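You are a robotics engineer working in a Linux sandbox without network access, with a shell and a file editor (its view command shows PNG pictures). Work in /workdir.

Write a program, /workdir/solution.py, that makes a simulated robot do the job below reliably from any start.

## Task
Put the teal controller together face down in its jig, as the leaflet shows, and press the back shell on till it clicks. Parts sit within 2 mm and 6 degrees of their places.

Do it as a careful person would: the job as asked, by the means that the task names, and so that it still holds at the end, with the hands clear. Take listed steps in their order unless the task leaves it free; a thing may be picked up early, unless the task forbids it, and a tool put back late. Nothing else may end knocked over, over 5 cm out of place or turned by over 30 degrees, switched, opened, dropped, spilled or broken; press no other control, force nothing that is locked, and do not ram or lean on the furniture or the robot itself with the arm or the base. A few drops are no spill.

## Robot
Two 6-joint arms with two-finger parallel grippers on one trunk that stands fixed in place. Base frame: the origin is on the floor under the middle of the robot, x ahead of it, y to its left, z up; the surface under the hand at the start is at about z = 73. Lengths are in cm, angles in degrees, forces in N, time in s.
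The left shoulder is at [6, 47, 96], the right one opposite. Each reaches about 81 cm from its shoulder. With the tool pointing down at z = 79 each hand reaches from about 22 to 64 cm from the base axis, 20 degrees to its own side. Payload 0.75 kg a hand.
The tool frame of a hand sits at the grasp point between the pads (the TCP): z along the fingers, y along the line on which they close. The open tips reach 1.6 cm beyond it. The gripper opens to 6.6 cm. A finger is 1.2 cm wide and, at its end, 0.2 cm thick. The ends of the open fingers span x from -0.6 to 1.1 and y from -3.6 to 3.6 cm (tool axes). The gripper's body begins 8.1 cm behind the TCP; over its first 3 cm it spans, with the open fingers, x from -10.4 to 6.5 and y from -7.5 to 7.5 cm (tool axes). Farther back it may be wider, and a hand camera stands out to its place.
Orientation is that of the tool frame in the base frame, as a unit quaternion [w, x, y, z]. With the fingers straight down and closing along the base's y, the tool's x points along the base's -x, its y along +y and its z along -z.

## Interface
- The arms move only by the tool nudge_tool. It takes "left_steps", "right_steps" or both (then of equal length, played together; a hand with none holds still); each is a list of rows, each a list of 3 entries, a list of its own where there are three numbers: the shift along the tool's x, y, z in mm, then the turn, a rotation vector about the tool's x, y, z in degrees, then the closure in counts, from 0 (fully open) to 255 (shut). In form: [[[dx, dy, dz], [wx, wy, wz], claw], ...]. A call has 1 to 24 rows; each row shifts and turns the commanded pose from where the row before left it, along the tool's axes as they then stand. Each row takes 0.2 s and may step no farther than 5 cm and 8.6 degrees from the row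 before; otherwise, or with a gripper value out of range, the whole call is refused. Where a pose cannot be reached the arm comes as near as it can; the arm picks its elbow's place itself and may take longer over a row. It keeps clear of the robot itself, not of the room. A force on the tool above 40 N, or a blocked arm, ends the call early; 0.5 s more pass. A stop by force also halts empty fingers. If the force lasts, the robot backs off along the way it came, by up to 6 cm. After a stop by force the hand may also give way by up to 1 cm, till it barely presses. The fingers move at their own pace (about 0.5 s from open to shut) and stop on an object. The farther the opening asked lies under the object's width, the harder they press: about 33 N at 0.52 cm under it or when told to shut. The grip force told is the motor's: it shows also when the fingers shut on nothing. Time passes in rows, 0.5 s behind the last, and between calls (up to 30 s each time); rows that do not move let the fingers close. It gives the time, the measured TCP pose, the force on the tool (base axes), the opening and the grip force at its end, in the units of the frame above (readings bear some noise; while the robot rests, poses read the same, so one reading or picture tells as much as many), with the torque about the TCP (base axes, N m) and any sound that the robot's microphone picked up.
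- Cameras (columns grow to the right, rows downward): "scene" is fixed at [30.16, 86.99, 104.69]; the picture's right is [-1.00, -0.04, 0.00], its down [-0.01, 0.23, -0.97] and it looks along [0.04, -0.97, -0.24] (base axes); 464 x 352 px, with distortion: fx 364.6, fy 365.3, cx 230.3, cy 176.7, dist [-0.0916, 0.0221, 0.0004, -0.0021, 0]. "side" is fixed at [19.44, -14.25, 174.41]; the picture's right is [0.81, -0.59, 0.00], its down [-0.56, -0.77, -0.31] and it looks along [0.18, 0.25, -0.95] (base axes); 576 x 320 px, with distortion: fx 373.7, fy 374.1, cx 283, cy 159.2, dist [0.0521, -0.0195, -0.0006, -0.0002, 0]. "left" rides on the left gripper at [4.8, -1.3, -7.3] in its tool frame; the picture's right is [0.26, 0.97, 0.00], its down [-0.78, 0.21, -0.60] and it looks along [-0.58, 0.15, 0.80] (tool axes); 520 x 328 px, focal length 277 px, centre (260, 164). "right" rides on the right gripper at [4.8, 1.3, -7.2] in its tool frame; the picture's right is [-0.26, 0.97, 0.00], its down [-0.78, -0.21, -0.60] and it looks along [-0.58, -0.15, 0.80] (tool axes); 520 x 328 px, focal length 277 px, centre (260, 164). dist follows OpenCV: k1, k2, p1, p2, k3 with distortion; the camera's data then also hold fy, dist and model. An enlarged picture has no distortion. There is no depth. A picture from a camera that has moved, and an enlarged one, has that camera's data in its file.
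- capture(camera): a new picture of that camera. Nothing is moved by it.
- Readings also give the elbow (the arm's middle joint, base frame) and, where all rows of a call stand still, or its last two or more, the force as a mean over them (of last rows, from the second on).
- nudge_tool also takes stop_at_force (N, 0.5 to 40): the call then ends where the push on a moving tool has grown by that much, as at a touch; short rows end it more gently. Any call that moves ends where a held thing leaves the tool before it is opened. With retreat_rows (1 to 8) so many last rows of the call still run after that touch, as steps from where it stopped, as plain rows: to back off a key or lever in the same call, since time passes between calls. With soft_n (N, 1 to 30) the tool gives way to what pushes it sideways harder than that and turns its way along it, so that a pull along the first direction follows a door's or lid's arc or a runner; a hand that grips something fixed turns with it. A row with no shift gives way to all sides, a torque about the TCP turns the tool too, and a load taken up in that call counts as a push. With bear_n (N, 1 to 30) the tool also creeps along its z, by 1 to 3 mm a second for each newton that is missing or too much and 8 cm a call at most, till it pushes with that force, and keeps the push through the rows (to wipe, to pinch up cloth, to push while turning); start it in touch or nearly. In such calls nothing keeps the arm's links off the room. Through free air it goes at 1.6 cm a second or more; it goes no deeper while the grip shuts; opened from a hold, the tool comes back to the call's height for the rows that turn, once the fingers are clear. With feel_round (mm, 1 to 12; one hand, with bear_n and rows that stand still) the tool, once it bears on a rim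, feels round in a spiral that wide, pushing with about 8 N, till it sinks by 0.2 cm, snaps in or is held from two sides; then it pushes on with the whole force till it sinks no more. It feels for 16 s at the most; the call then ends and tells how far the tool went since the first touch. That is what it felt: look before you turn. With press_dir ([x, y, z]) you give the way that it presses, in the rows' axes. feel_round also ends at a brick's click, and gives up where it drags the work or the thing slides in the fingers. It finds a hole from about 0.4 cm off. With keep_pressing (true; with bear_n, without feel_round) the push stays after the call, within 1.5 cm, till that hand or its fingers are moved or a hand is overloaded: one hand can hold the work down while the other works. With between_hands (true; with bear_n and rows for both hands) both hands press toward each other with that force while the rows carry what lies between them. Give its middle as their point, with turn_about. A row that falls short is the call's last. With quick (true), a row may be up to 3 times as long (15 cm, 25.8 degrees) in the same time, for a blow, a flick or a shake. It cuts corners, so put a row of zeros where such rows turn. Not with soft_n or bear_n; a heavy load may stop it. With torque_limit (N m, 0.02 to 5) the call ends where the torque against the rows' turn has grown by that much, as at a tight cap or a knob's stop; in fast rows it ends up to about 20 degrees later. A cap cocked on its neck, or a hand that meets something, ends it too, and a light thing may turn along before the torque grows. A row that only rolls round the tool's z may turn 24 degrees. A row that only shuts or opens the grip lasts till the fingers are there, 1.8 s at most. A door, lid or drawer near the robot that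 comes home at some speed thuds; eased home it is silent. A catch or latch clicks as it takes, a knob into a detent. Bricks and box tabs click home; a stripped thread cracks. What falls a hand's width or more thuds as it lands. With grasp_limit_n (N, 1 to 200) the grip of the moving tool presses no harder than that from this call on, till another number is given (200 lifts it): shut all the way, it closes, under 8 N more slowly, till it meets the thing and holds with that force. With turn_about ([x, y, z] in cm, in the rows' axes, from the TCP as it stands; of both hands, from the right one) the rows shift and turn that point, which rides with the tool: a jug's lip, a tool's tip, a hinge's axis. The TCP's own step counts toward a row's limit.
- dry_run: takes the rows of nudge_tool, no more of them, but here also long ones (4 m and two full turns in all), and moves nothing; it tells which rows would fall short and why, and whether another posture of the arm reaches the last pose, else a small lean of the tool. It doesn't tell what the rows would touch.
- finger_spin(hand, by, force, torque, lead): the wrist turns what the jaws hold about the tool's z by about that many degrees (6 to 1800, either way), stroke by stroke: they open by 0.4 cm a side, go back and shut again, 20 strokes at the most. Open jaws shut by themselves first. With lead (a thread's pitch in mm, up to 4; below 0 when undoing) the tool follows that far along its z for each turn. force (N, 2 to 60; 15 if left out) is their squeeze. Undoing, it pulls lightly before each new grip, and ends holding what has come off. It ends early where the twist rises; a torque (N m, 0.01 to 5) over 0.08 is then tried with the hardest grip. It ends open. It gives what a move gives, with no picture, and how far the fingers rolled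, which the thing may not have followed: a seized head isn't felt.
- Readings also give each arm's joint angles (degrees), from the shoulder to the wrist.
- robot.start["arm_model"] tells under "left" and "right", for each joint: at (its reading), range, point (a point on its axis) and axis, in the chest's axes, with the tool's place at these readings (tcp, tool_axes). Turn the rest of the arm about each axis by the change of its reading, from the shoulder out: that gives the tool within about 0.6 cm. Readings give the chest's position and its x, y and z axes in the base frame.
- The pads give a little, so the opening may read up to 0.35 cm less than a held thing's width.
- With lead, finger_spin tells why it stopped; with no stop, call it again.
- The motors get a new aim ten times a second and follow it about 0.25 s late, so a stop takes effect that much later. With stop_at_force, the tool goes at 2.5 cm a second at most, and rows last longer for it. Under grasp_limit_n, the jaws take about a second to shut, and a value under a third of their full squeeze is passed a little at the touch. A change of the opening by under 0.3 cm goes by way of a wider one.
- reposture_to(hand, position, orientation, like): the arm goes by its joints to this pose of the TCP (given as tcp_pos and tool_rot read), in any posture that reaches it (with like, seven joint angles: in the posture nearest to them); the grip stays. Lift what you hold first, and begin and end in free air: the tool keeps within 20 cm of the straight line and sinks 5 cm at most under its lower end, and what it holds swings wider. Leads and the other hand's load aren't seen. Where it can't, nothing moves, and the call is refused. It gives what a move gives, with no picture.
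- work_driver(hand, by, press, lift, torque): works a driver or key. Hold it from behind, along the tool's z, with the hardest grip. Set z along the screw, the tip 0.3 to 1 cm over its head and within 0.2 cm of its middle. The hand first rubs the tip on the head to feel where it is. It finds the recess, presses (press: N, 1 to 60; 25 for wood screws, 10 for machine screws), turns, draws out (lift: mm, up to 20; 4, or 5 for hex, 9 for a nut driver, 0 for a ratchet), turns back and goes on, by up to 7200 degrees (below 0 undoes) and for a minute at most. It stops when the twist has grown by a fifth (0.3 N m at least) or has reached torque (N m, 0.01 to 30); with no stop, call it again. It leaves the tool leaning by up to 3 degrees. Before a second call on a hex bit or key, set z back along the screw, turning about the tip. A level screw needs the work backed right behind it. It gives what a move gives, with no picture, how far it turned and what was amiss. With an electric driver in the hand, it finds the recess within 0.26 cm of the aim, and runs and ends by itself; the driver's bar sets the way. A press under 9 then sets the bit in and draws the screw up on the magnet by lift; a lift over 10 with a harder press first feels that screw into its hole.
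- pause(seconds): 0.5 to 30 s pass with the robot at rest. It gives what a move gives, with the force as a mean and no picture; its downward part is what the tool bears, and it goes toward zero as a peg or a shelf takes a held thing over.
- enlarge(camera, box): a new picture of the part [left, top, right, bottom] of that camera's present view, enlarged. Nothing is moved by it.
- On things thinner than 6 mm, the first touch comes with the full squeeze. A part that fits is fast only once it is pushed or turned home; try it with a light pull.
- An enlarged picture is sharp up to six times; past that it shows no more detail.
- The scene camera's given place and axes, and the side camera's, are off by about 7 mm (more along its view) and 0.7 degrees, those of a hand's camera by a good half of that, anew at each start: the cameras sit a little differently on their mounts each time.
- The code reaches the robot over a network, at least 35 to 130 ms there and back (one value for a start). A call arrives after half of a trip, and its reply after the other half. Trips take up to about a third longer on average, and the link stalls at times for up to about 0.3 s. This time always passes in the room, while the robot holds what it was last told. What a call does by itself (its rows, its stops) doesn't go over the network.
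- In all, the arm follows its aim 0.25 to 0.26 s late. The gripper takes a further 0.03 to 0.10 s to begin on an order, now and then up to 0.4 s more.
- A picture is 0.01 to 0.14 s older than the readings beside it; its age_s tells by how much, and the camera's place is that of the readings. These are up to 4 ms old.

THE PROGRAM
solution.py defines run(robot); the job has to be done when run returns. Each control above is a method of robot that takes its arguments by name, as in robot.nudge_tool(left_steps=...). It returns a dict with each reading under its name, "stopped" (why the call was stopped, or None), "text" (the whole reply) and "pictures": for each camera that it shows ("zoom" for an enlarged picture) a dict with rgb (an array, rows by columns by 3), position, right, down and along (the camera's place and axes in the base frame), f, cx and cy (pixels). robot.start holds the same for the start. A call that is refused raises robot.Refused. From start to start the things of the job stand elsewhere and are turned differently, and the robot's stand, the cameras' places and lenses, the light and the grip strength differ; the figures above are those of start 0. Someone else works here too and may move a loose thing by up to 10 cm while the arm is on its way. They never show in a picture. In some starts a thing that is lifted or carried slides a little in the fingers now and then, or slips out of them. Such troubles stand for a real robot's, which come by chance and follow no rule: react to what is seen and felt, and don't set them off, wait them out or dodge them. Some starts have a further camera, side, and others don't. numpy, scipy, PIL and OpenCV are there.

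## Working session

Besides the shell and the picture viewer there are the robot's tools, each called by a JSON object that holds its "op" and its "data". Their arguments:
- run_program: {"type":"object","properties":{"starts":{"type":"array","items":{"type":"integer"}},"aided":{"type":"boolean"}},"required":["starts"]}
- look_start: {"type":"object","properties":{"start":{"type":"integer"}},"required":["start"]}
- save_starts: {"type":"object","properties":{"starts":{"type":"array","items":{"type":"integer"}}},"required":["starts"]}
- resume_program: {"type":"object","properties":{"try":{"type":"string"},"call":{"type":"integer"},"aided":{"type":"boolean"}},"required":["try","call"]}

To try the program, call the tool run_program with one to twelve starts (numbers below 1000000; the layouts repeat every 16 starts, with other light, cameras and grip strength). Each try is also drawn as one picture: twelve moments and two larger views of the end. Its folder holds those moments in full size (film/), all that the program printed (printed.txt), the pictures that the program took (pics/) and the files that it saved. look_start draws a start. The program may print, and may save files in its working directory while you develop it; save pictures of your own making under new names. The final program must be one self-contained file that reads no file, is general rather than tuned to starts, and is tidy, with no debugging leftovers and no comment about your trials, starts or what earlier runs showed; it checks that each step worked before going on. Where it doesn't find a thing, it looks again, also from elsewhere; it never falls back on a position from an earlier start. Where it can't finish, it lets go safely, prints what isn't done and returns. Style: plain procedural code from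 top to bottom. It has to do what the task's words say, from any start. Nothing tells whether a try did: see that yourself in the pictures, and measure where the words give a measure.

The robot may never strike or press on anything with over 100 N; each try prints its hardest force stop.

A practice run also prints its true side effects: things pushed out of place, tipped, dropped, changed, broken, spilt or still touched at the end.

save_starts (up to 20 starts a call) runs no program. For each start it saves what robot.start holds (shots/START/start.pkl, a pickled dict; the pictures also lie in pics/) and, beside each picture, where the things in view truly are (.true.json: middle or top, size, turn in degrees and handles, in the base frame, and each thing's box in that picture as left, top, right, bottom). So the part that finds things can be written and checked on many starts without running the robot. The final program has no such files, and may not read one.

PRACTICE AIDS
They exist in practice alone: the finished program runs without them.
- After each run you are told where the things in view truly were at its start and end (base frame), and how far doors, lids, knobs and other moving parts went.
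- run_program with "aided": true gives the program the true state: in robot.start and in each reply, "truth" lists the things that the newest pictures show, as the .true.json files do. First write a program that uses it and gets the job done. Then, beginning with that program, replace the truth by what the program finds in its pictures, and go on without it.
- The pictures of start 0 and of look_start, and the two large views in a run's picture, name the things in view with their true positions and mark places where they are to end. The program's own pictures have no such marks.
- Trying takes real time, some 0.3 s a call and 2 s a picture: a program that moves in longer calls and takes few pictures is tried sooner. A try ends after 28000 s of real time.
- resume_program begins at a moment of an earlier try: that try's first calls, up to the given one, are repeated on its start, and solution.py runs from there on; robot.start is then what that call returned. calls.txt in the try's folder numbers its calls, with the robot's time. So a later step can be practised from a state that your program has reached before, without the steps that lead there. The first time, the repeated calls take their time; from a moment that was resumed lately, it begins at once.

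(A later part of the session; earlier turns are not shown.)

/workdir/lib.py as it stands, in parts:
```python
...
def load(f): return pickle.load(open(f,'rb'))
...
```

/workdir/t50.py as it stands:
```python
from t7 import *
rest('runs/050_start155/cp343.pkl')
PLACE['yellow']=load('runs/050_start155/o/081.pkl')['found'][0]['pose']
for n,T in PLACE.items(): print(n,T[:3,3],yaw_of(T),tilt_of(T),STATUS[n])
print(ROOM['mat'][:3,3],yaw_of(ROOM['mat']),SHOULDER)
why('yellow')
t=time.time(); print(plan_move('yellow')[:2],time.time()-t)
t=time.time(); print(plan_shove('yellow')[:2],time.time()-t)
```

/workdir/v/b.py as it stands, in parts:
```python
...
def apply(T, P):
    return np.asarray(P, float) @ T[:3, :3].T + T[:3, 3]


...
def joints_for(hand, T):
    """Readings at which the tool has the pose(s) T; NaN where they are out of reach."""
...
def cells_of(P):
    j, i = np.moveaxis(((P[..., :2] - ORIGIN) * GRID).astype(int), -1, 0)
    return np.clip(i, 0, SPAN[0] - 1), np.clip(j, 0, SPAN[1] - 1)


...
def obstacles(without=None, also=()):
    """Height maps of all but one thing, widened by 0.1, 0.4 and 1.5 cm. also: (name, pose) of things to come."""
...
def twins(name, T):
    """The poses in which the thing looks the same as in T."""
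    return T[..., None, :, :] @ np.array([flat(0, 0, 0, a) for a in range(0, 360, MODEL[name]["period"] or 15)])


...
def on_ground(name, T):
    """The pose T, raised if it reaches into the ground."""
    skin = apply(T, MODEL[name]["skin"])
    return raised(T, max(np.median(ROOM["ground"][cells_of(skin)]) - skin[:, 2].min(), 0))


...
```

View /workdir/runs/050_start155/film.png

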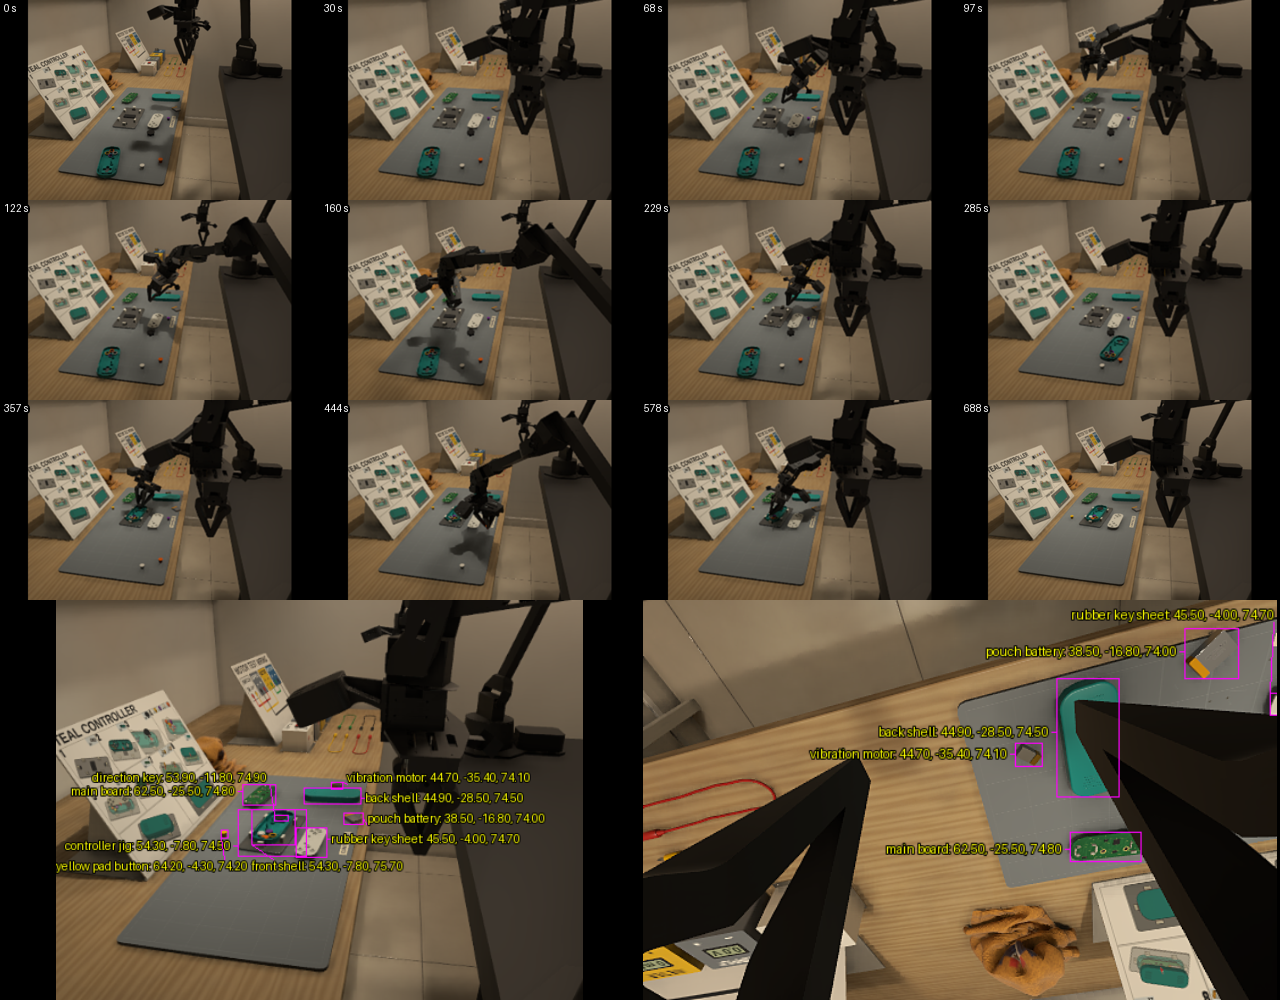

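```bash
cd /workdir; cat >> t50.py <<'E'
T=on_ground('yellow',PLACE['yellow']); maps=obstacles('yellow'); ch=GRIPS['yellow']
tools=twins('yellow',T)[:,None]@np.array([g['pose'] for g in ch])
for i,j in ((15,19),(1,0),(3,1),(15,18)):
    t=tools[i,j]; P=apply(t,BODY); print(i,j,joints_for('right',t))
    for m in maps:
        c=P[:,2]-m[cells_of(P)]; k=np.argsort(c)[:4]; print('  ',[(BODY[x].tolist(),round(float(c[x]),2)) for x in k])
E
python3 t50.py | tail -16
python3 - <<'E'
import cv2
a=cv2.imread('/workdir/start0/pics/000_side.png'); b=cv2.imread('/workdir/start0/pics/000_scene.png')
import numpy as np
f=lambda im:(255*(im/255)**.5).astype('u1')
cv2.imwrite('/workdir/v/g.png',np.vstack([cv2.resize(f(a),(1152,640)),cv2.resize(f(b)[:200,100:388],(1152,800))]))
E
```

```text
15 19 [ 32.76  66.08  50.98  37.68  19.37 129.16]
   [([-10.4, -5.0, -10.8], 1.29), ([-10.4, -2.5, -10.8], 1.32), ([-7.0, -2.5, -9.5], 1.47), ([-7.0, -5.0, -9.5], 1.58)]
   [([-7.0, 0.0, -9.5], 1.26), ([-10.4, -5.0, -10.8], 1.28), ([-10.4, -2.5, -10.8], 1.32), ([-10.4, 0.0, -10.8], 1.36)]
   [([-10.4, -2.5, -10.8], -0.62), ([-10.4, -5.0, -10.8], -0.39), ([-10.4, 0.0, -10.8], -0.01), ([-10.4, 7.5, -10.8], 0.24)]
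1 0 [ 41.05  65.52  54.05 -55.86  15.32  65.31]
   [([6.5, 2.5, -6.5], -0.64), ([6.5, -5.0, -6.5], -0.21), ([6.5, 0.0, -6.5], 0.02), ([6.5, -2.5, -6.5], 0.02)]
   [([6.5, -5.0, -6.5], -1.15), ([6.5, 7.5, -6.5], -0.88), ([6.5, 2.5, -6.5], -0.64), ([6.5, 5.0, -6.5], -0.49)]
   [([6.5, 0.0, -6.5], -1.6), ([6.5, -2.5, -6.5], -1.6), ([6.5, 2.5, -6.5], -1.57), ([6.5, 5.0, -6.5], -1.17)]
3 1 [ 32.9   66.61  48.85  35.18  20.58 -48.07]
   [([6.5, 7.5, -6.5], 0.81), ([6.5, 5.0, -6.5], 0.85), ([6.5, 2.5, -6.5], 0.89), ([6.5, 0.0, -6.5], 1.7)]
   [([6.5, 2.5, -6.5], -0.27), ([6.5, 5.0, -6.5], 0.26), ([6.5, 7.5, -6.5], 0.81), ([6.5, 7.5, -9.0], 1.65)]
   [([6.5, 5.0, -6.5], -0.74), ([6.5, 2.5, -6.5], -0.73), ([6.5, 0.0, -6.5], -0.26), ([6.5, 7.5, -6.5], -0.1)]
15 18 [ 33.17  67.93  44.33  24.32  27.02 142.56]
   [([-7.0, -5.0, -9.5], 2.55), ([-7.0, -2.5, -9.5], 2.58), ([-10.4, -5.0, -10.8], 2.69), ([-10.4, -2.5, -10.8], 2.73)]
   [([-10.4, -2.5, -10.8], 1.39), ([-7.0, 0.0, -9.5], 2.38), ([-7.0, -5.0, -9.5], 2.55), ([-7.0, -2.5, -9.5], 2.58)]
   [([-10.4, -2.5, -10.8], 0.79), ([-10.4, -5.0, -10.8], 1.02), ([-10.4, 0.0, -10.8], 1.4), ([-10.4, 7.5, -10.8], 1.65)]
```

View /workdir/v/g.png

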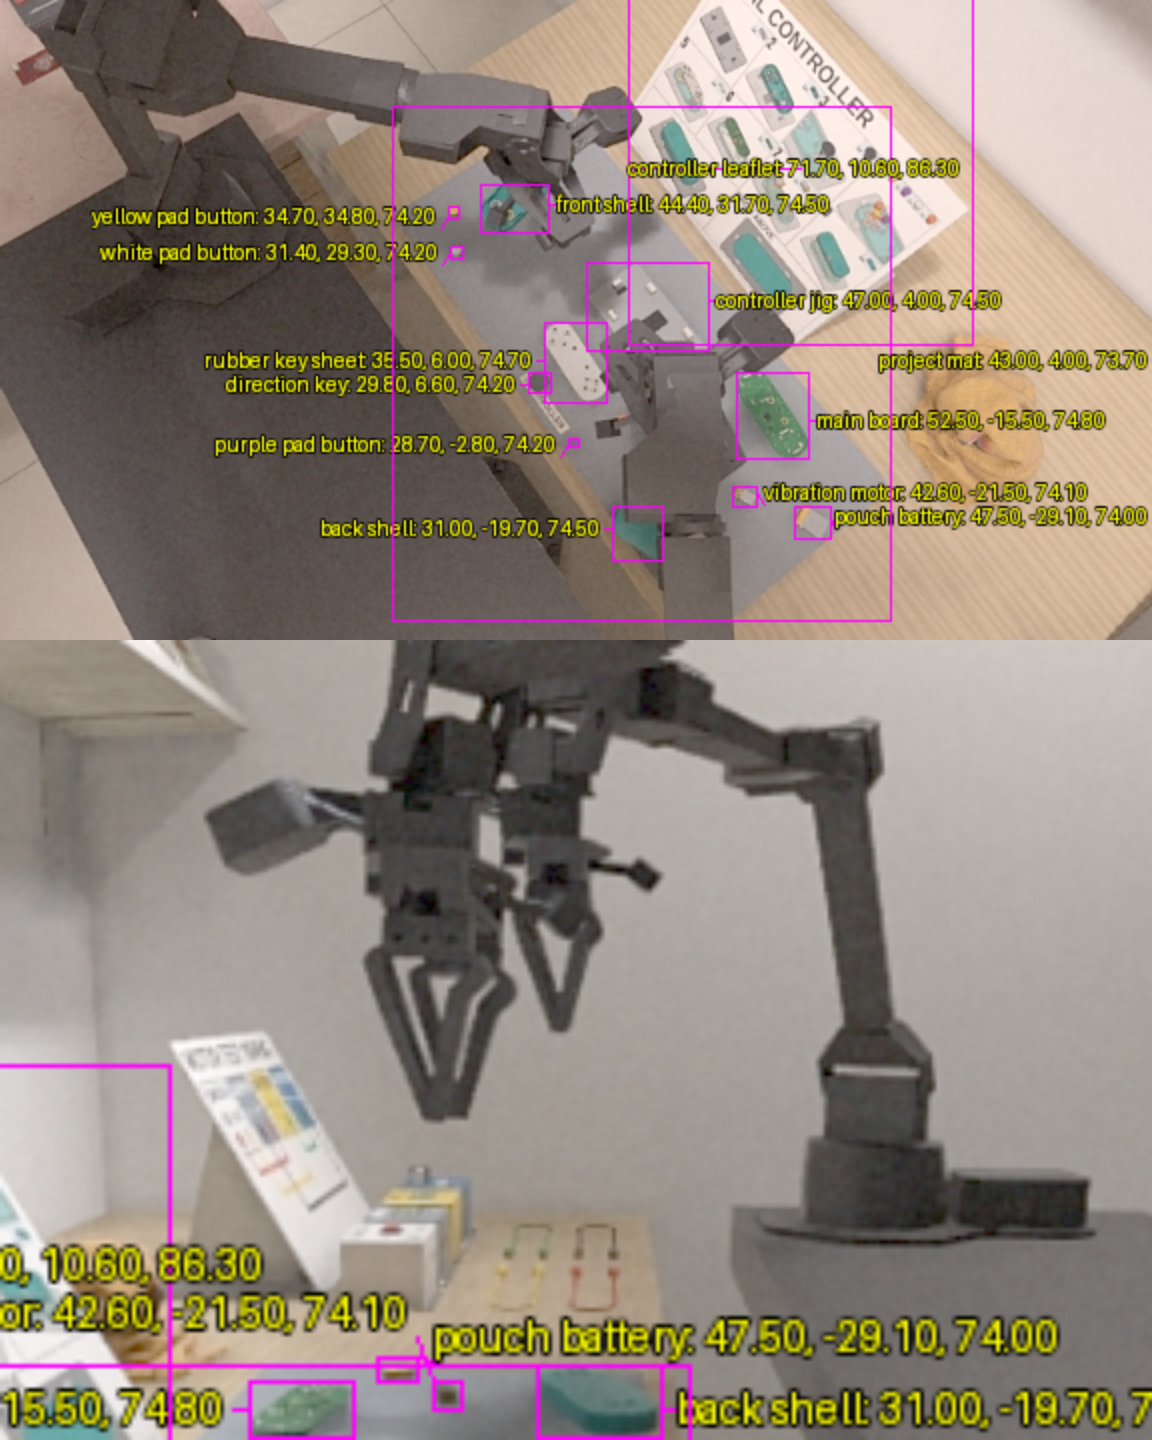

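```bash
cd /workdir; python3 - <<'E'
import pickle,glob
d=pickle.load(open(sorted(glob.glob('shots/*/start.pkl'))[0],'rb'))
for j in d['arm_model']['right']['joints'] if 'joints' in d['arm_model']['right'] else d['arm_model']['right']: print(j)
E
grep -h "DEVIATE" runs/04[5-9]*/log.txt runs/050*/log.txt | cut -c1-200 | head -20
grep -n "REGAINED\|lies otherwise\|candidate" runs/04[56]*/log.txt runs/050*/log.txt | cut -c1-130 | awk -F: '{print $1}' | uniq -c | head -60; tail -32 runs/050_start154/log.txt | cut -c1-220
```

```text
at
range
point
axis
slides
tcp
tool_axes
1152.4 c763 DEVIATE right aim [41.03 60.09 52.11 -3.77 66.46 27.88] q [40.69 56.53 50.11 -3.92 65.19 27.42] []
 977.1 c651 DEVIATE right aim [ 37.98  60.09  53.45   9.14  64.53 140.95] q [ 38.01  56.51  51.14  10.08  62.83 141.1 ] []
1016.9 c679 DEVIATE right aim [ 37.83  58.95  56.06   4.01  59.83 157.09] q [ 37.69  55.19  53.86   4.81  57.77 156.81] []
1053.1 c672 DEVIATE right aim [ 37.18  58.45  57.22   5.98  56.74 151.36] q [ 37.79  54.65  54.87   6.54  55.42 151.93] []
 960.9 c665 DEVIATE right aim [ 43.39  61.27  55.33   6.67  50.69 154.54] q [ 43.27  56.83  52.93   7.56  48.32 154.3 ] []
 804.4 c551 DEVIATE right aim [ 34.12  64.26  56.02  36.42  48.08 101.88] q [ 36.1   60.6   54.18  38.68  47.79 103.4 ] []
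 927.0 c639 DEVIATE left aim [ 49.59  62.85  51.14 -11.85  51.11  23.11] q [ 49.53  59.29  47.61 -12.4   49.8   22.92] []
 883.5 c601 DEVIATE right aim [ 37.75  61.34  51.52   9.05  66.25 141.29] q [ 37.94  57.61  48.78  10.09  65.16 141.49] []
 749.6 c491 DEVIATE left aim [44.94 57.86 56.12  3.71 64.5   2.26] q [45.19 54.23 54.52  3.85 62.5   2.35] []
 241.2 c100 DEVIATE left aim [ 54.75  45.35  68.98 -15.84  71.89 -58.66] q [ 46.69  48.25  65.5  -15.07  65.5  -92.79] []
1106.7 c774 DEVIATE right aim [ 37.99  60.51  53.4    9.4   64.43 141.01] q [ 37.86  56.53  51.1   10.69  63.09 140.84] []
 726.1 c476 DEVIATE right aim [ 44.19  60.27  51.79  -0.71  73.18 147.41] q [ 44.28  56.54  50.09  -0.03  72.42 147.51] []
 876.1 c581 DEVIATE right aim [ 43.83  60.99  53.57   4.12  55.35 156.8 ] q [ 43.72  57.35  50.88   4.85  53.22 157.05] []
 853.8 c609 DEVIATE right aim [ 37.93  60.61  53.09   9.28  65.04 140.66] q [ 37.92  56.65  50.82  10.68  63.51 140.6 ] []
 533.9 c323 DEVIATE right aim [ 39.91  71.    23.    26.51  89.99 128.96] q [ 39.83  70.1   26.69  26.3   88.48 128.33] []
 945.9 c616 DEVIATE right aim [  7.68  27.7  124.2   18.51  42.38  28.41] q [  8.16  23.63 124.09  19.29  44.96  28.51] []
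 946.1 c647 DEVIATE right aim [ 37.5   61.48  50.74   8.92  66.92 141.17] q [ 37.92  57.83  48.45   9.97  64.75 141.33] []
 907.2 c563 DEVIATE right aim [ 37.28  59.66  55.51   4.91  60.29 156.8 ] q [ 37.48  55.63  52.99   5.96  58.59 156.86] []
 306.9 c132 DEVIATE right aim [15.95 61.33 45.72 46.15 64.88 88.55] q [ 30.76  59.13  51.62  43.89  50.73 102.81] []
1438.9 c979 DEVIATE right aim [ 36.66  57.94  55.76   5.11  68.15 152.6 ] q [ 36.98  54.42  53.89   5.59  67.79 152.62] []
      2 runs/045_start82/log.txt
      6 runs/045_start83/log.txt
     15 runs/045_start90/log.txt
      1 runs/045_start93/log.txt
      2 runs/045_start95/log.txt
      2 runs/045_start99/log.txt
      1 runs/046_start128/log.txt
      3 runs/046_start130/log.txt
      1 runs/046_start131/log.txt
      1 runs/046_start132/log.txt
      1 runs/046_start133/log.txt
     18 runs/046_start135/log.txt
      4 runs/046_start138/log.txt
     19 runs/046_start139/log.txt
      1 runs/046_start142/log.txt
      2 runs/046_start67/log.txt
     47 runs/046_start90/log.txt
      1 runs/050_start146/log.txt
      1 runs/050_start147/log.txt
      1 runs/050_start152/log.txt
      6 runs/050_start154/log.txt
     20 runs/050_start155/log.txt
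      1 runs/050_start157/log.txt
      2 runs/050_start158/log.txt
      2 runs/050_start159/log.txt
1534.8 c1044 settled 2 [ 0.22  0.19 -0.12 -0.17  0.23 -0.03]
1539.0 c1047 STOPPED stopped in row 1 (right hand): the force on the tool passed its limit at 40 N (the readings are from after the stop); the commanded pose is now the measured one
1539.0 c1047 AWAY [ 1.56 -3.34 -0.29 -1.5  -0.97 -7.02]
1547.7 c1050 CRASH Traceback (most recent call last):
  File "/workdir/harness.py", line 83, in run
    try: (experiment if 'experiment' in globals() else _run)(robot)
         ~~~~~~~~~~~~~~~~~~~~~~~~~~~~~~~~~~~~~~~~~~~~~~~~~~~^^^^^^^
  File "/workdir/src/g_run.py", line 158, in run
    clear_hands(robot)
    ~~~~~~~~~~~^^^^^^^
  File "/workdir/src/g_run.py", line 146, in clear_hands
    park(robot, hand)
    ~~~~^^^^^^^^^^^^^
  File "/workdir/src/d_plan.py", line 353, in park
    travel(robot, hand, spot)
    ~~~~~~^^^^^^^^^^^^^^^^^^^
  File "/workdir/src/d_plan.py", line 342, in travel
    follow(robot, hand, max(ways, key=lambda way: way[0])[1], 3.0, claw)
    ~~~~~~^^^^^^^^^^^^^^^^^^^^^^^^^^^^^^^^^^^^^^^^^^^^^^^^^^^^^^^^^^^^^^
  File "/workdir/harness.py", line 69, in follow
    return _follow(robot,hand,path,*a,**k)
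  File "/workdir/src/d_plan.py", line 296, in follow
    send(robot, hand, aims, pace, claw)
    ~~~~^^^^^^^^^^^^^^^^^^^^^^^^^^^^^^^
  File "/workdir/src/a_motion.py", line 194, in send
    reply = robot.nudge_tool(**{hand + "_steps": rows}, **options)
  File "/workdir/harness.py", line 18, in g
    if STATE['calls']==1050: raise RuntimeError('dev cap')
                             ^^^^^^^^^^^^^^^^^^^^^^^^^^^^^
RuntimeError: dev cap

1547.7 c1050 END
```

```bash
cd /workdir; cat src/e_find.py; cat src/b_models.py | sed -n 1,205p
```

```text
# ---------------------------------------------------------------- finding things

STATIONS = ((28, 8, 19), (31, 32, 16), (34, 21, 10), (41, 33, 4), (39, 8, 5), (45, 8, -10), (50, 30, -12))
FIELD = np.array([48, 0, 74.5])
LEAFLET_WIDTH = 42


def corners(name, T, margin=0):
    a, b, height = MODEL[name]["size"]
    return apply(T, np.r_[at(box(0, 0, a + margin, b + margin), 0), at(box(0, 0, a + margin, b + margin), height)])


def centre(name, T):
    return apply(T, [0, 0, MODEL[name]["size"][2] / 2])


def turned(name, T, by=180, step=None):
    """The pose T turned about the upright through the thing's middle, by up to so many degrees either way."""
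    m, c = MODEL[name], centre(name, T)
    by = min(by, (m["period"] if tilt_of(T) % 170 < 10 else 360) / 2)
    angles = np.linspace(-by, by, 2 * int(np.ceil(by / (step or min(15, 30 / m["size"][0])))) + 1)
    return [pose(c, (0, 0, a)) @ pose(-c) @ T for a in angles]


def silhouette(view, T, solids):
    mask = np.zeros((HEIGHT, WIDTH), np.uint8)
    for shape, bottom, top in solids:
        u = pixels(view, apply(T, np.r_[at(shape, bottom), at(shape, top)])) - .5
        cv2.fillConvexPoly(mask, cv2.convexHull(np.round(u * 8).astype(np.int32)), 1, shift=3)
    return mask > 0


def align_cross(view, T):
    """The key's pose T in the camera's frame, turned till its cross covers what is dark under its disc."""
    poses = [T @ flat(0, 0, 0, angle) for angle in np.arange(-45, 45, 2.5)]
    masks = np.array([silhouette(view, G, [(box(0, 0, 1.2, .4), 0, 1.05), (box(0, 0, .4, 1.2), 0, 1.05)]) for G in poses])
    zone = masks.any(0) & ~masks.all(0) & ~silhouette(view, T, [(circle(0, 0, 1.5), 1.05, 1.2)]) & (view["free"] > 0)
    if zone.sum() < 300:
        return T
    light, masks = np.log(view["image"].max(2)[zone] + 12), masks[:, zone]
    return poses[(masks @ (light - light.mean()) / (masks.std(1) + 1e-3)).argmin()]


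def recognise(view, name, hypotheses, reach, covers=()):
    """Looks for the thing in a view. hypotheses: (guessed poses, slack of the fit, handicap).

    Returns what was found, the best first: dicts of quality, pose and the details of the fit.
    """
    m, cam = MODEL[name], camera(view)
    cell = .16 if m["size"][0] > 3 or reach > 4 else .08
    enough = .25 if name == "jig" and reach < 2 else .45        # of its edges in sight
    middle = apply(hypotheses[0][0][0], [0, 0, m["face"]])
    top, found = top_view([view], middle, [reach + norm(m["size"]) + 1.5] * 2, cell), []
    for guesses, slack, handicap in hypotheses:
        starts = [T for _, T in scan(top, m, guesses, (reach, reach), keep=1 if handicap else 3)]
        for guess in starts + [guesses[len(guesses) // 2]] * (not handicap):
            T = fit(view, m, inv(cam) @ guess, slack, cell * 1.5, covers)[0]
            if name == "key" and tilt_of(guess) < 45 and slack[5] > 5:
                T = align_cross(view, T)
            T, seen, share, information = fit(view, m, T, slack, .06, covers)
            paint = paint_match(view, m, T, covers)
            skin = apply(cam @ T, m["skin"][::7])
            sunk = (min(ROOM["ground"][cells_of(skin)].min(), MAT_TOP) - skin[:, 2].min()) * (name != "jig")
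            quality = seen + .15 * np.clip(paint, 0, .6) - handicap - max(enough - share, 0) - .2 * max(sunk - .3, 0)
            found.append(dict(quality=quality, pose=cam @ T, seen=seen, paint=paint, share=share, information=information))
    return sorted(found, key=lambda f: -f["quality"])


def is_ring(view, T):
    """Whether what looks like a button at the pose T in the camera's frame has a hole, as an empty seat does."""
    hole = dict(edges=rim(circle(0, 0, .52), 1.2), drums=())
    return T[:3, 2] @ T[:3, 3] < -.5 * norm(T[:3, 3]) and fit(view, hole, T, [.05] * 6, .06)[1] > .62


def glance(robot, hand, name, hypotheses, reach, least=.72, points=None):
    """Takes a close picture of where the thing is thought to be. Returns what was found there, or None."""
    guesses = hypotheses[0][0]
    view = snap(robot, hand, corners(name, guesses[len(guesses) // 2], reach * .7) if points is None else points)
    if ARM[hand]["load"] not in (None, name):
        hide_load(view)
    covers = [] if name in ("jig", ARM[hand]["load"]) else [("jig", inv(camera(view)) @ PLACE["jig"])]
    found = recognise(view, name, hypotheses, reach, covers)
    if not found or found[0]["quality"] < least:
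        return None
    best = dict(found[0], view=view)
    if name in RINGS:       # glare and shadow may take a button's colour away, but they give it no other
        T = inv(camera(view)) @ best["pose"]
        plain = all(paint_match(view, MODEL[other], T) < .3 for other in RINGS if other not in (name, "white"))
        suits = plain if name == "white" else best["paint"] > 0 or plain and best["seen"] > .78 and STATUS[name] != "lost"
        suits = suits and not is_ring(view, T)
    else:
        suits = best["paint"] > 0 or best["seen"] > .78
    return best if suits or name == ARM[hand]["load"] else None


def stations(robot, hand):
    """Takes the hand over its half of the table, halting at each station."""
    make_room(robot, hand)
    s = 1 if hand == "left" else -1
    for x, y, lean in STATIONS:
        travel(robot, hand, flat(x, s * y, 98, -s * 15) @ DOWN @ pose(v=(0, lean, 0)), claw=0)
        yield snap(robot, hand)


def fit_mount(hand, views):
    """Finds how the camera sits from the fingers, which alone stay dark in all views."""
    view = dict(views[0], image=np.max([v["image"] for v in views], 0), free=np.ones((HEIGHT, WIDTH), np.uint8))
    m, slack = fingers_model(np.median([v["opening"] for v in views])), [.5, .5, .5, .5, .5, .5]
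    fits = [fit(view, m, pose(shift) @ inv(nominal_mount(hand)), slack, .2)
            for shift in itertools.product((-.6, -.2, .2, .6), (-.6, -.2, .2, .6), (-.4, .4))]
    T, _, _, information = max(fits, key=lambda f: f[1])
    note_sighting(view, None, T, information)


def find_mat(views):
    """Lays the ground from the views and balances their colours on the mat's grey."""
    top = top_view(views, FIELD - [0, 0, 1.2], (38, 66), .4)
    mat = scan(top, MAT, [flat(FIELD[0], 0, MAT_TOP, yaw) for yaw in np.arange(-100, -79, 1.5)], (14, 24))[0][1]
    xs = np.arange(-45, 45, .5)
    j, i = ((apply(mat, [[x, y, 0] for x in xs for y in (19, 20, 21)])[:, :2] - top["corner"]) / top["cell"]).astype(int).T
    wood = top["maps"][8 + COLOURS.index("wood")]
    wood = wood[np.clip(i, 0, wood.shape[0] - 1), np.clip(j, 0, wood.shape[1] - 1)].reshape(-1, 3).mean(1)
    width = int(LEAFLET_WIDTH / .5)
    first = np.convolve(wood, np.ones(width), "valid").argmin()
    lay_ground(mat, (xs[first] - 2, xs[first + width - 1] + 2))
    P = apply(mat, [[x, y, 0] for x in range(-32, 33, 2) for y in range(-12, 13, 2)])
    for hand in {view["hand"] for view in views}:
        greys = []
        for view in [v for v in views if v["hand"] == hand]:
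            C = apply(inv(camera(view)), P)
            j, i = pixels(view, C[in_sight(view, C, ())]).astype(int).T
            greys += list(view["image"][i, j] + 1)
        tint = np.median(greys / np.mean(greys, 1, keepdims=True), 0)
        ARM[hand]["balance"] = (1 / tint).astype(np.float32)


def sight_jig(robot, hand, count=6):
    """Looks at the jig from postures that differ as much as they can, calibrating after each."""
    make_room(robot, hand)
    visited, slack = [], [2, 2, 2, 4, 4, 5]
    for _ in range(count + 3):
        tools, q, cost = viewpoints(hand, centre("jig", PLACE["jig"]), (24, 30, 40, 50), (5, 20, 35, 50))
        far = norm(tools[:, :3, 3] - PLACE["jig"][:3, 3], axis=1)
        cost = cost + far / 5 + abs((tools[:, :3, 0] @ PLACE["jig"][:3, 0])) * 2 + np.maximum(40 - q[:, 4], 0) / 3
        if visited:
            cost -= np.min([norm((q - v) * [2, 1, 1, 1, 1.5, .4], axis=1) for v in visited], 0) / 12
        else:
            cost += norm(q - ARM[hand]["q"], axis=1) / 40
        travel(robot, hand, tools[cost.argmin()])
        visited.append(ARM[hand]["q"])
        known = sum(s[0] == hand and s[2] is not None for s in SIGHTINGS)
        found = None
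        for reach, spin in ((2.5, 8), (12, 90))[known < 1:]:
            found = found or glance(robot, hand, "jig", [(turned("jig", PLACE["jig"], spin), slack, 0)], reach, least=.62)
        if found:
            note_landmark("jig", found)
            calibrate(3)
            PLACE["jig"] = SPOTS[SIGHTINGS[-1][2]][0]
            if known + 1 >= count:
                return True
    return False


def note_landmark(name, found):
    """Notes a sighting; the thing gets a new spot if it isn't where it was seen before."""
    view, T = found["view"], found["pose"]
    known = sum(s[0] == view["hand"] and s[2] is not None for s in SIGHTINGS)
    earlier = [k for k, spot in enumerate(SPOTS) if spot[2] == name]
    if earlier:
        T = nearest_twin(name, T, SPOTS[earlier[-1]][0])
    if not earlier or norm((T - SPOTS[earlier[-1]][0])[:2, 3]) > max(1.5, 10 / (1 + known)):
        SPOTS.append([T, MAT_TOP + .9 * (name in ("sheet", "board")), name])
        earlier = [len(SPOTS) - 1]
    change = adjoint(inv(found["pose"]) @ T)
    note_sighting(view, earlier[-1], inv(camera(view)) @ T, change.T @ found["information"] @ change)


def survey(robot):
    """Calibrates both arms and finds where everything lies."""
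    lay_ground(flat(43, 0, MAT_TOP, -90))
    ROOM["margin"] = 7
    views = []
    for hand in HANDS:
        views += stations(robot, hand)
        fit_mount(hand, views[-len(STATIONS):])
    calibrate()
    find_mat(views)
    guesses = turned("jig", flat(*FIELD[:2], MAT_TOP, -90), step=5)
    PLACE["jig"] = max((f for hand in HANDS for f in scan(top_view([v for v in views if v["hand"] == hand], FIELD, (32, 50), .3),
                                                          MODEL["jig"], guesses, (20, 38))), key=lambda f: f[0])[1]
    if not all([sight_jig(robot, hand) for hand in HANDS[::-1]]):
        return False
    find_mat(views)
    middle = np.r_[ROOM["mat"][:2, 3], FIELD[2]]
    tops, taken = [top_view(views, middle, (29, 49), .2, shiny) for shiny in (False, True)], []
    for name, m in MODEL.items():
        guess = flat(*middle[:2], MAT_TOP + .9 * (name in ("sheet", "board")), -90)
        found = scan(tops[name == "motor"], m, turned(name, guess), (18.5, 38.5), taken)
        taken += [(name, T) for _, T in found]
        PLACE.setdefault(name, found[0][1] if found else guess)
        STATUS[name] = "loose" if found else "lost"
    PLACE["jig"] = min(twins("jig", PLACE["jig"]), key=lambda T: T[1, 0])
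    ROOM.update({"margin": 1.2, "home": PLACE["jig"], "left at": PLACE["jig"], "slides": 0})
    return True


def levelled(name, T):
    x, y, z = apply(T, [0, 0, MODEL[name]["face"]])
    return flat(x, y, z - MODEL[name]["face"], yaw_of(T))


def ways_to_lie(name, T):
    """Hypotheses for a thing that may lie anyhow with its middle about where it is in T."""
    c, own = centre(name, T), pose((0, 0, -MODEL[name]["size"][2] / 2))
    ways = [(turned(name, pose(c) @ own), [.5, .5, .8, 3, 3, 10], 0)]
    yaws, spin = (0, 90, 180, 270), 45
    if name in RINGS:
        tips = [(0, tilt, 0) for tilt in (25, 50, 82, 180)]
    elif is_small(name):
        tips = [(25, 0, 0), (0, 25, 0)] + ([(17, 17, 0), (180, 0, 0)] if name == "key" else [(-25, 0, 0), (0, -25, 0)])
        tips += [(90, 0, 0)] * (name == "motor")
    else:
        tips, spin = [(0, 0, 0), (18, 0, 0), (-18, 0, 0), (0, 8, 0), (0, -8, 0)], 15
        yaws = yaw_of(T) + np.arange(0, MODEL[name]["period"], 180)
    for tip, yaw in itertools.product(tips, yaws):
        ways.append((turned(name, flat(*c, yaw) @ pose(v=tip) @ own, spin), [.5, .5, .8, 15, 15, 15], .03))
    return ways


def floats(name, found):
    """Whether a small thing would hang in the air where it seemed to be, so that a larger one was taken for it."""
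    skin = apply(found["pose"], MODEL[name]["skin"])
    distance = norm((camera(found["view"]) - found["pose"])[:3, 3])
    return is_small(name) and (skin[:, 2] - obstacles(name)[1][cells_of(skin)]).min() > .4 + .045 * distance


def examine(robot, hand, name, T, reach=1.5, least=.7):
    """Looks closely for a loose thing near the pose T and notes how it lies. Returns whether it is there."""
    slack = [.5, .5, .5, 2, 2, 8] if tilt_of(T) < 5 else [.5, .5, .5, 10, 10, 10]
    found = glance(robot, hand, name, [(turned(name, T, 45 if name == "key" else 12), slack, 0)], reach)
    if not found or found["quality"] < .84 and name != "jig":
        found = glance(robot, hand, name, ways_to_lie(name, found["pose"] if found else T), reach, .7) or found
    if found and found["quality"] > least and not floats(name, found):
        T = levelled(name, found["pose"]) if is_small(name) and tilt_of(found["pose"]) < 7 else found["pose"]
        PLACE[name], STATUS[name] = nearest_twin(name, T, PLACE[name]), "loose"
        return True
    return False


def look_aslant(robot, hand, point, avoid=()):
    """Takes the hand to where the point shows from close by and from the side, away from the eyes in avoid."""
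    tools, q, cost = viewpoints(hand, point, (20, 24, 30), (35, 45), .15)
    eyes = (tools @ mount(hand))[:, :3, 3]
    cost = cost + norm(eyes - point, axis=1) / 4 + norm(q - ARM[hand]["q"], axis=1) / 20
    for eye in avoid:
        cost = cost + np.maximum(14 - norm(eyes - eye, axis=1), 0)
    travel(robot, hand, tools[cost.argmin()], claw=0)


def look_from_afar(robot, hand, point, avoid=()):
    """Takes the hand to where the point and its surroundings show, away from the eyes in avoid. Returns the view."""
    make_room(robot, hand)
    tools, q, cost = viewpoints(hand, point, (26, 34, 44), (5, 20, 35, 50))
    eyes = (tools @ mount(hand))[:, :3, 3]
    cost = cost + norm(eyes - point, axis=1) / 6 + norm((eyes - point)[:, :2], axis=1) / 8 + norm(q - ARM[hand]["q"], axis=1) / 40
    for eye in avoid:
        cost = cost + np.maximum(16 - norm(eyes - eye, axis=1), 0)
    travel(robot, hand, tools[cost.argmin()], claw=0)
    return snap(robot, hand)


def free_hand_for(point):
    return min(HANDS, key=lambda hand: norm(point - SHOULDER[hand]) + 999 * bool(ARM[hand]["load"]))


def grounded(name, T, eye):
    """The pose T, slid along the line of sight till the thing rests on what is under it."""
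    heights = obstacles(name)[0]
    for _ in range(3):
        skin, ray = apply(T, MODEL[name]["skin"]), centre(name, T) - eye
        T = pose(ray * (np.median(heights[cells_of(skin)]) - skin[:, 2].min()) / ray[2]) @ T
    return T


def search(robot, name):
    """Looks for a thing that isn't where it was: from two sides nearby, then over the whole table."""
    m, eyes = MODEL[name], []
    STATUS[name] = "lost"
    for attempt in range(3):
        middle, reach = np.r_[PLACE[name][:2, 3], MAT_TOP + m["face"]], np.array([13, 13])
        hand = free_hand_for(middle)
        if attempt < 2:
            views = [look_from_afar(robot, hand, middle, eyes)]
            eyes.append(camera(views[0])[:3, 3])
        else:
            views = [view for hand in HANDS if not ARM[hand]["load"] for view in stations(robot, hand)]
            middle[:2], reach = ROOM["mat"][:2, 3], np.array([22, 44])
        top = top_view(views, middle, reach + 10, .16 if attempt < 2 else .2, name == "motor")
        known = {**{other: goal_of(other) for other in FITTED}, **PLACE}
        taken = [(other, T) for other, T in known.items() if STATUS[other] != "lost" and is_small(name) and (is_small(other) or attempt == 2)]
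        for _, T in scan(top, m, turned(name, flat(*middle[:2], MAT_TOP)), reach, taken, 3 if attempt < 2 else 7):
            T = grounded(name, T, top["eye"])
            log("candidate", name, T[:3, 3])
            if attempt == 2:
                hand = free_hand_for(T[:3, 3])
                look_from_afar(robot, hand, T[:3, 3])
            if examine(robot, hand, name, T, least=.82 - .05 * attempt):
                return True
    return False

# ---------------------------------------------------------------- the things
# Each has its own frame: origin under its middle, z up, x toward the direction key's end.

MAT_TOP, TABLE_TOP = 73.6, 73.0
RINGS = {"purple": (-2.75, 0), "orange": (-5.25, 0), "white": (-4, 1.25), "yellow": (-4, -1.25)}
PINS = ((-1.6, .9), (1.6, .9))
CELLS = 50      # cells per cm in a thing's height map
BLOOM = 1.011   # small things show a little larger than they are


def outline(a, b, r, steps=3, x=0, y=0):
    """A rectangle of half sides a and b, with its corners rounded in so many steps."""
    t = np.radians(np.arange(4)[:, None] * 90 + np.linspace(0, 90, steps + 1)).ravel()
    sx, sy = np.repeat([1, -1, -1, 1], steps + 1), np.repeat([1, 1, -1, -1], steps + 1)
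    return np.c_[x + sx * (a - r) + r * np.cos(t), y + sy * (b - r) + r * np.sin(t)]


def box(x, y, a, b):
    return np.array([[x - a, y - b], [x + a, y - b], [x + a, y + b], [x - a, y + b]], float)


def circle(x, y, r, steps=32):
    t = np.arange(steps) * 2 * np.pi / steps
    return np.c_[x + r * np.cos(t), y + r * np.sin(t)]


def cross(x, a, b):
    arm = np.array([[a, -b], [a, b], [b, b]])
    return np.vstack([arm @ turn([0, 0, 90 * k])[:2, :2].T for k in range(4)]) + [x, 0]


def at(points, z):
    return np.c_[points, np.full(len(points), z)]


def rim(points, z):
    return np.stack([at(points, z), at(np.roll(points, -1, 0), z)], 1)


def posts(points, z0, z1):
    return np.stack([at(points, z0), at(points, z1)], 1)


def model(solids, edges, paints, face, period=360, drums=(), painted=.35):
    """solids: (outline, bottom, top), later ones cut into earlier ones; edges: what shows as lines;
    paints: (colour, points that have it, points that don't); face: height of its main face;
    period: the turn that leaves it the same; drums: (radius, bottom, top) of round walls;
    painted: how much its colours count, beside its edges, in finding it."""
    size = np.max([np.r_[abs(o).max(0), z1] for o, _, z1 in solids], 0)
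    low, high = np.full((2, *((size[1::-1] + .1) * 2 * CELLS).astype(int)), -9, np.float32)
    for o, z0, z1 in solids:
        corners = [np.round(((o + size[:2] + .1) * CELLS - .5) * 16).astype(np.int32)]
        cv2.fillPoly(low, corners, z0, shift=4)
        cv2.fillPoly(high, corners, z1, shift=4)
    i, j = np.nonzero(high[::4, ::4] > 0)
    skin = np.vstack([np.c_[np.c_[j, i] * 4 / CELLS - size[:2] - .1, z[4 * i, 4 * j]] for z in (low, (low + high) / 2, high)])
    return dict(size=size, low=cv2.dilate(low, None), high=cv2.erode(high, None), skin=skin, edges=np.vstack(edges),
                paints=paints, face=face, period=period, drums=drums, painted=painted)


def jig_model():
    plate, pads = outline(8.8, 4.6, .64), [box(0, 0, 1.2, 2.4), box(6.46, 0, .35, .8), box(-6.46, 0, .35, .8)]
    solids = [(plate, 0, .5)] + [(pad, 0, 1.0) for pad in pads]
    edges = [rim(plate, .5)] + [rim(pad, 1.0) for pad in pads]
    stands = [flat(s * 7.065, 0, 0, 90 - 90 * s) for s in (1, -1)]
    stands += [flat(x, s * 2.965, 0, 90 * s) for s in (1, -1) for x in (4.1, -4.1)]
    side = np.array([[0, .5], [0, 1.5], [.25, 1.85], [.81, 1.85], [.81, .5]])
    for T in stands:
        solids += [(apply(T, at(box(.4, 0, .4, .69), 0))[:, :2], 0, 1.5), (apply(T, at(box(.53, 0, .28, .69), 0))[:, :2], 0, 1.85)]
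        a, b = (apply(T, np.insert(side, 1, y, 1)) for y in (.69, -.69))
        edges += [np.stack([a[:-1], a[1:]], 1), np.stack([b[:-1], b[1:]], 1), np.stack([a[1:4], b[1:4]], 1)]
    paints = [("white", np.array([apply(T, [.45, 0, 1.7]) for T in stands]),
               np.array([apply(T, [.45, y, .5]) for T in stands for y in (1.8, -1.8)])),
              ("dark", at(box(0, 0, .6, 1.5), 1), at(box(0, 0, 2.2, 1.5), .5))]
    return model(solids, edges, paints, .8, 180)


def front_model():
    outer, inner = outline(6.99, 2.9, 2.18), outline(6.8, 2.71, 1.99)
    block, hole = outline(1.5, 1.5, .34, x=4), cross(4, 1.29, .478)
    solids = [(outer, 0, 1.09), (inner, 0, .2), (block, 0, .7), (hole, -9, -9)]
    edges = [rim(outer, 1.09), rim(inner, 1.09), rim(block, .7), rim(hole, .7)]
    paints = [("teal", at(np.r_[box(0, -.5, .7, 1), box(4, 0, 1, 1), box(0, 0, 6, 1.5)], .4), at(outline(7.7, 3.6, 2.5), .5))]
    for colour, (x, y) in RINGS.items():
        solids += [(circle(x, y, .785), 0, .7), (circle(x, y, .582), -9, -9)]
        edges += [rim(circle(x, y, .785), .7), rim(circle(x, y, .582), .7)]
    for x, y in PINS:
        solids += [(circle(x, y, .45), 0, .8), (circle(x, y, .2), 0, 1.8)]
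        edges += [rim(circle(x, y, .45, 12), .8)]
    for s in (1, -1):
        for x in (3.5, -3.5):
            solids += [(box(x, s * 2.58, 1, .09), 0, 1.37)]
            edges += [rim(box(x, s * 2.486, 1, 0), 1.37)[:1]]
        solids += [(box(s * 6.68, 0, .09, .6), 0, 1.37)]
        edges += [rim(box(s * 6.585, 0, 0, .6), 1.37)[1:2]]
    rings = np.vstack([circle(x, y, .68, 8) for x, y in RINGS.values()])
    return model(solids, edges, paints + [("teal", at(-rings, .7), at(rings, .7))], .9)


def sheet_model():
    shape = outline(6, 2.2, 1.75)
    dots = np.array([[x + d * dx, d * dy] for x, d in ((-4, 1.25), (4, .9)) for dx, dy in ((1, 0), (-1, 0), (0, 1), (0, -1))])
    edges = [rim(shape, .15)] + [rim(circle(x, y, .295, 16), .15) for x, y in PINS]
    edges += [rim(circle(x, y, .218, 16), .4) for x, y in dots]
    paints = [("white", at(np.r_[box(0, -.5, .6, .8), box(0, 0, 2.5, 1.5)], .15), at(outline(6.8, 3, 2), 0))]
    return model([(shape, 0, .15)] + [(circle(x, y, .4), 0, .39) for x, y in dots], edges, paints, .2)


def board_model():
    shape = outline(6.3, 2.4, 1.86)
    solids, edges = [(shape, 0, .16)], [rim(shape, .16)]
    edges += [rim(circle(x, y, r, 16), .16) for x, y in PINS for r in (.3, .433)]
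    edges += [rim(box(*chip), .24) for chip in ((0, -.8, .46, .46), (0, 1.2, .305, .205), (1.5, -1.3, .26, .21), (4.2, 1.7, .354, .155))]
    for x, a, b, gap, end in ((-4, 2.05, 1.545, .99, 1.71), (4.2, 1.54, .944, .79, 1.31)):
        for s in (1, -1):
            solids += [(box(x + s * (a - .09), 0, .09, .61), 0, .55)]
            edges += [rim(box(x + s * a, 0, 0, .61), .56)[1:2]]
            for t in (1, -1):
                solids += [(box(x + s * (gap + end) / 2, t * (b - .09), (end - gap) / 2, .09), 0, .55)]
                edges += [rim(box(x + s * (gap + end) / 2, t * b, (end - gap) / 2, 0), .56)[:1]]
    paints = [("green", at(np.r_[box(0, 0, 4, .3), box(0, 0, .9, 1.9), box(0, 0, 2.5, 1.9)], .16), at(outline(7, 3.1, 2), 0))]
    return model(solids, edges, paints, .2)


def back_model():
    wall, lid = outline(7, 2.9, 2.2), outline(7, 2.9, 2.03, 8)
    paints = [("teal", at(np.r_[box(0, 0, 1, 1.5), box(0, 0, 3.5, 2), box(0, 0, 6, 1)], 1.7), at(outline(8, 3.9, 2.5), .9))]
    return model([(lid, 0, 1.55)], [rim(wall, 0), rim(lid, 1.55)], paints, 1.5, 180)


def battery_model():
    shape, band = outline(1.8, 1.3, .12), np.array([[1.12, -1.3], [1.12, 1.3]])
    edges = [rim(shape, .8), rim(shape, 0), rim(band, .8)[:1], posts(band, 0, .8)]
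    paints = [("amber", at(np.r_[box(1.46, 0, 0, .3), box(1.46, 0, 0, .9)], .8), at(np.r_[box(-.3, 0, .8, .8), box(0, 0, .3, .3)], .8))]
    return model([(shape, 0, .8)], edges, paints, .8)


def motor_model():
    blocks = box(-.4, 0, .9, .7), box(.95, 0, .35, .7)
    edges = [e for b in blocks for e in (rim(b, 1), rim(b, 0), posts(b, 0, 1))]
    paints = [("amber", at(box(.95, 0, .08, .35), .9), at(box(-.4, 0, .4, .35), .9))]
    return model([(b, 0, 1) for b in blocks], edges, paints, 1.0)


def key_model():
    disc, stem = circle(0, 0, 1.45, 48), cross(0, 1.2, .4)
    edges = [BLOOM * e for e in (rim(disc, 1.2), rim(disc, 1.05), rim(stem, 0), posts(stem, 0, 1.05))]
    paints = [("dark", at(np.r_[circle(0, 0, .5, 4), circle(0, 0, 1, 8)], 1.1), at(circle(0, 0, 2.2, 12), .8))]
    return model([(disc, 1.05, 1.2), (stem, 0, 1.2)], edges, paints, 1.2, 90, painted=.25)


def button_model(colour):
    flange, stem = circle(0, 0, .7), circle(0, 0, .55)
    paints = [(colour, np.r_[at(circle(0, 0, .3, 6), 1), at(circle(0, 0, .15, 3), .6)], at(circle(0, 0, 1.35, 10), .7))]
    edges = [BLOOM * e for e in (rim(flange, 1.2), rim(flange, 1.05), rim(stem, 0))]
    return model([(flange, 1.05, 1.2), (stem, 0, 1.2)], edges, paints, 1.1, 0, [(BLOOM * .55, 0, 1.05)],
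                 .35 if colour == "white" else .55)


MODEL = {"jig": jig_model(), "front": front_model(), "board": board_model(), "sheet": sheet_model(),
         "back": back_model(), "battery": battery_model(), "motor": motor_model(),
         **{colour: button_model(colour) for colour in RINGS}, "key": key_model()}
MAT = dict(size=np.array([36, 16, 0]), edges=rim(box(0, 0, 36, 16), 0), drums=(), painted=.35,
           paints=[("wood", at(np.r_[box(0, 0, 37.2, 12), box(0, 0, 37.2, 4), box(0, 0, 33, 17.2), box(0, 0, 25, 17.2)], 0),
                    at(np.r_[box(0, 0, 34.8, 12), box(0, 0, 34.8, 4), box(0, 0, 33, 14.8), box(0, 0, 25, 14.8)], 0))])


def is_small(name):
    return MODEL[name]["size"][0] < 3


def joined(m, part, T):
    """The model m with a part fixed on it at the level pose T."""
    warp = np.c_[T[:2, :2], (T[:2, 3] + m["size"][:2] + .1 - T[:2, :2] @ (part["size"][:2] + .1)) * CELLS]
    over = cv2.warpAffine(part["high"], warp, m["high"].shape[::-1], flags=cv2.INTER_NEAREST, borderValue=-9) + np.float32(T[2, 3])
    j, i = np.moveaxis(((m["edges"][..., :2] + m["size"][:2] + .1) * CELLS).astype(int), -1, 0)
    shown = (over[i, j] < m["edges"][..., 2] + .05).any(1)
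    high = np.maximum(m["high"], over)
    paints = [m["paints"][0]] + [(colour, apply(T, inside), apply(T, outside)) for colour, inside, outside in part["paints"][:1]]
    return dict(m, size=np.r_[m["size"][:2], high.max()], high=high, low=np.zeros_like(high), period=360, face=1.5,
                skin=np.r_[m["skin"], apply(T, part["skin"])], edges=np.r_[m["edges"][shown], apply(T, part["edges"])],
                paints=paints if part["size"][0] > 3 else m["paints"])


def finger_section(z, opening, side):
    """The four corners of a finger's cross-section at z along the tool."""
    back, y = 1.6 - z, opening * .495 - .01
    xs, ys = (-.145 - .346 * back, .843 + .202 * back), (y + .096 * back, y + .18 + .437 * back)
    return np.array([[xs[i], side * ys[j], z] for i, j in ((0, 0), (1, 0), (1, 1), (0, 1))])


def fingers_model(opening):
    """The outline of the two fingers, in the tool's frame."""
    edges = []
    for side in (1, -1):
        tip, root = finger_section(1.6, opening, side), finger_section(-2, opening, side)
        edges += [[tip[0], tip[1]], [tip[0], root[0]], [tip[2], root[2]]]
    return dict(edges=np.array(edges), drums=())


def finger_points(opening):
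    mix = np.linspace(0, 1, 4)[:, None, None]
    sections = [finger_section(z, opening, side) for z in (1.6, 1.3, 1, .5, 0, -.8, -1.7, -2.7, -4) for side in (1, -1)]
    return np.vstack([(s[[0, 3]] * mix + s[[1, 2]] * (1 - mix)).reshape(-1, 3) for s in sections])
```

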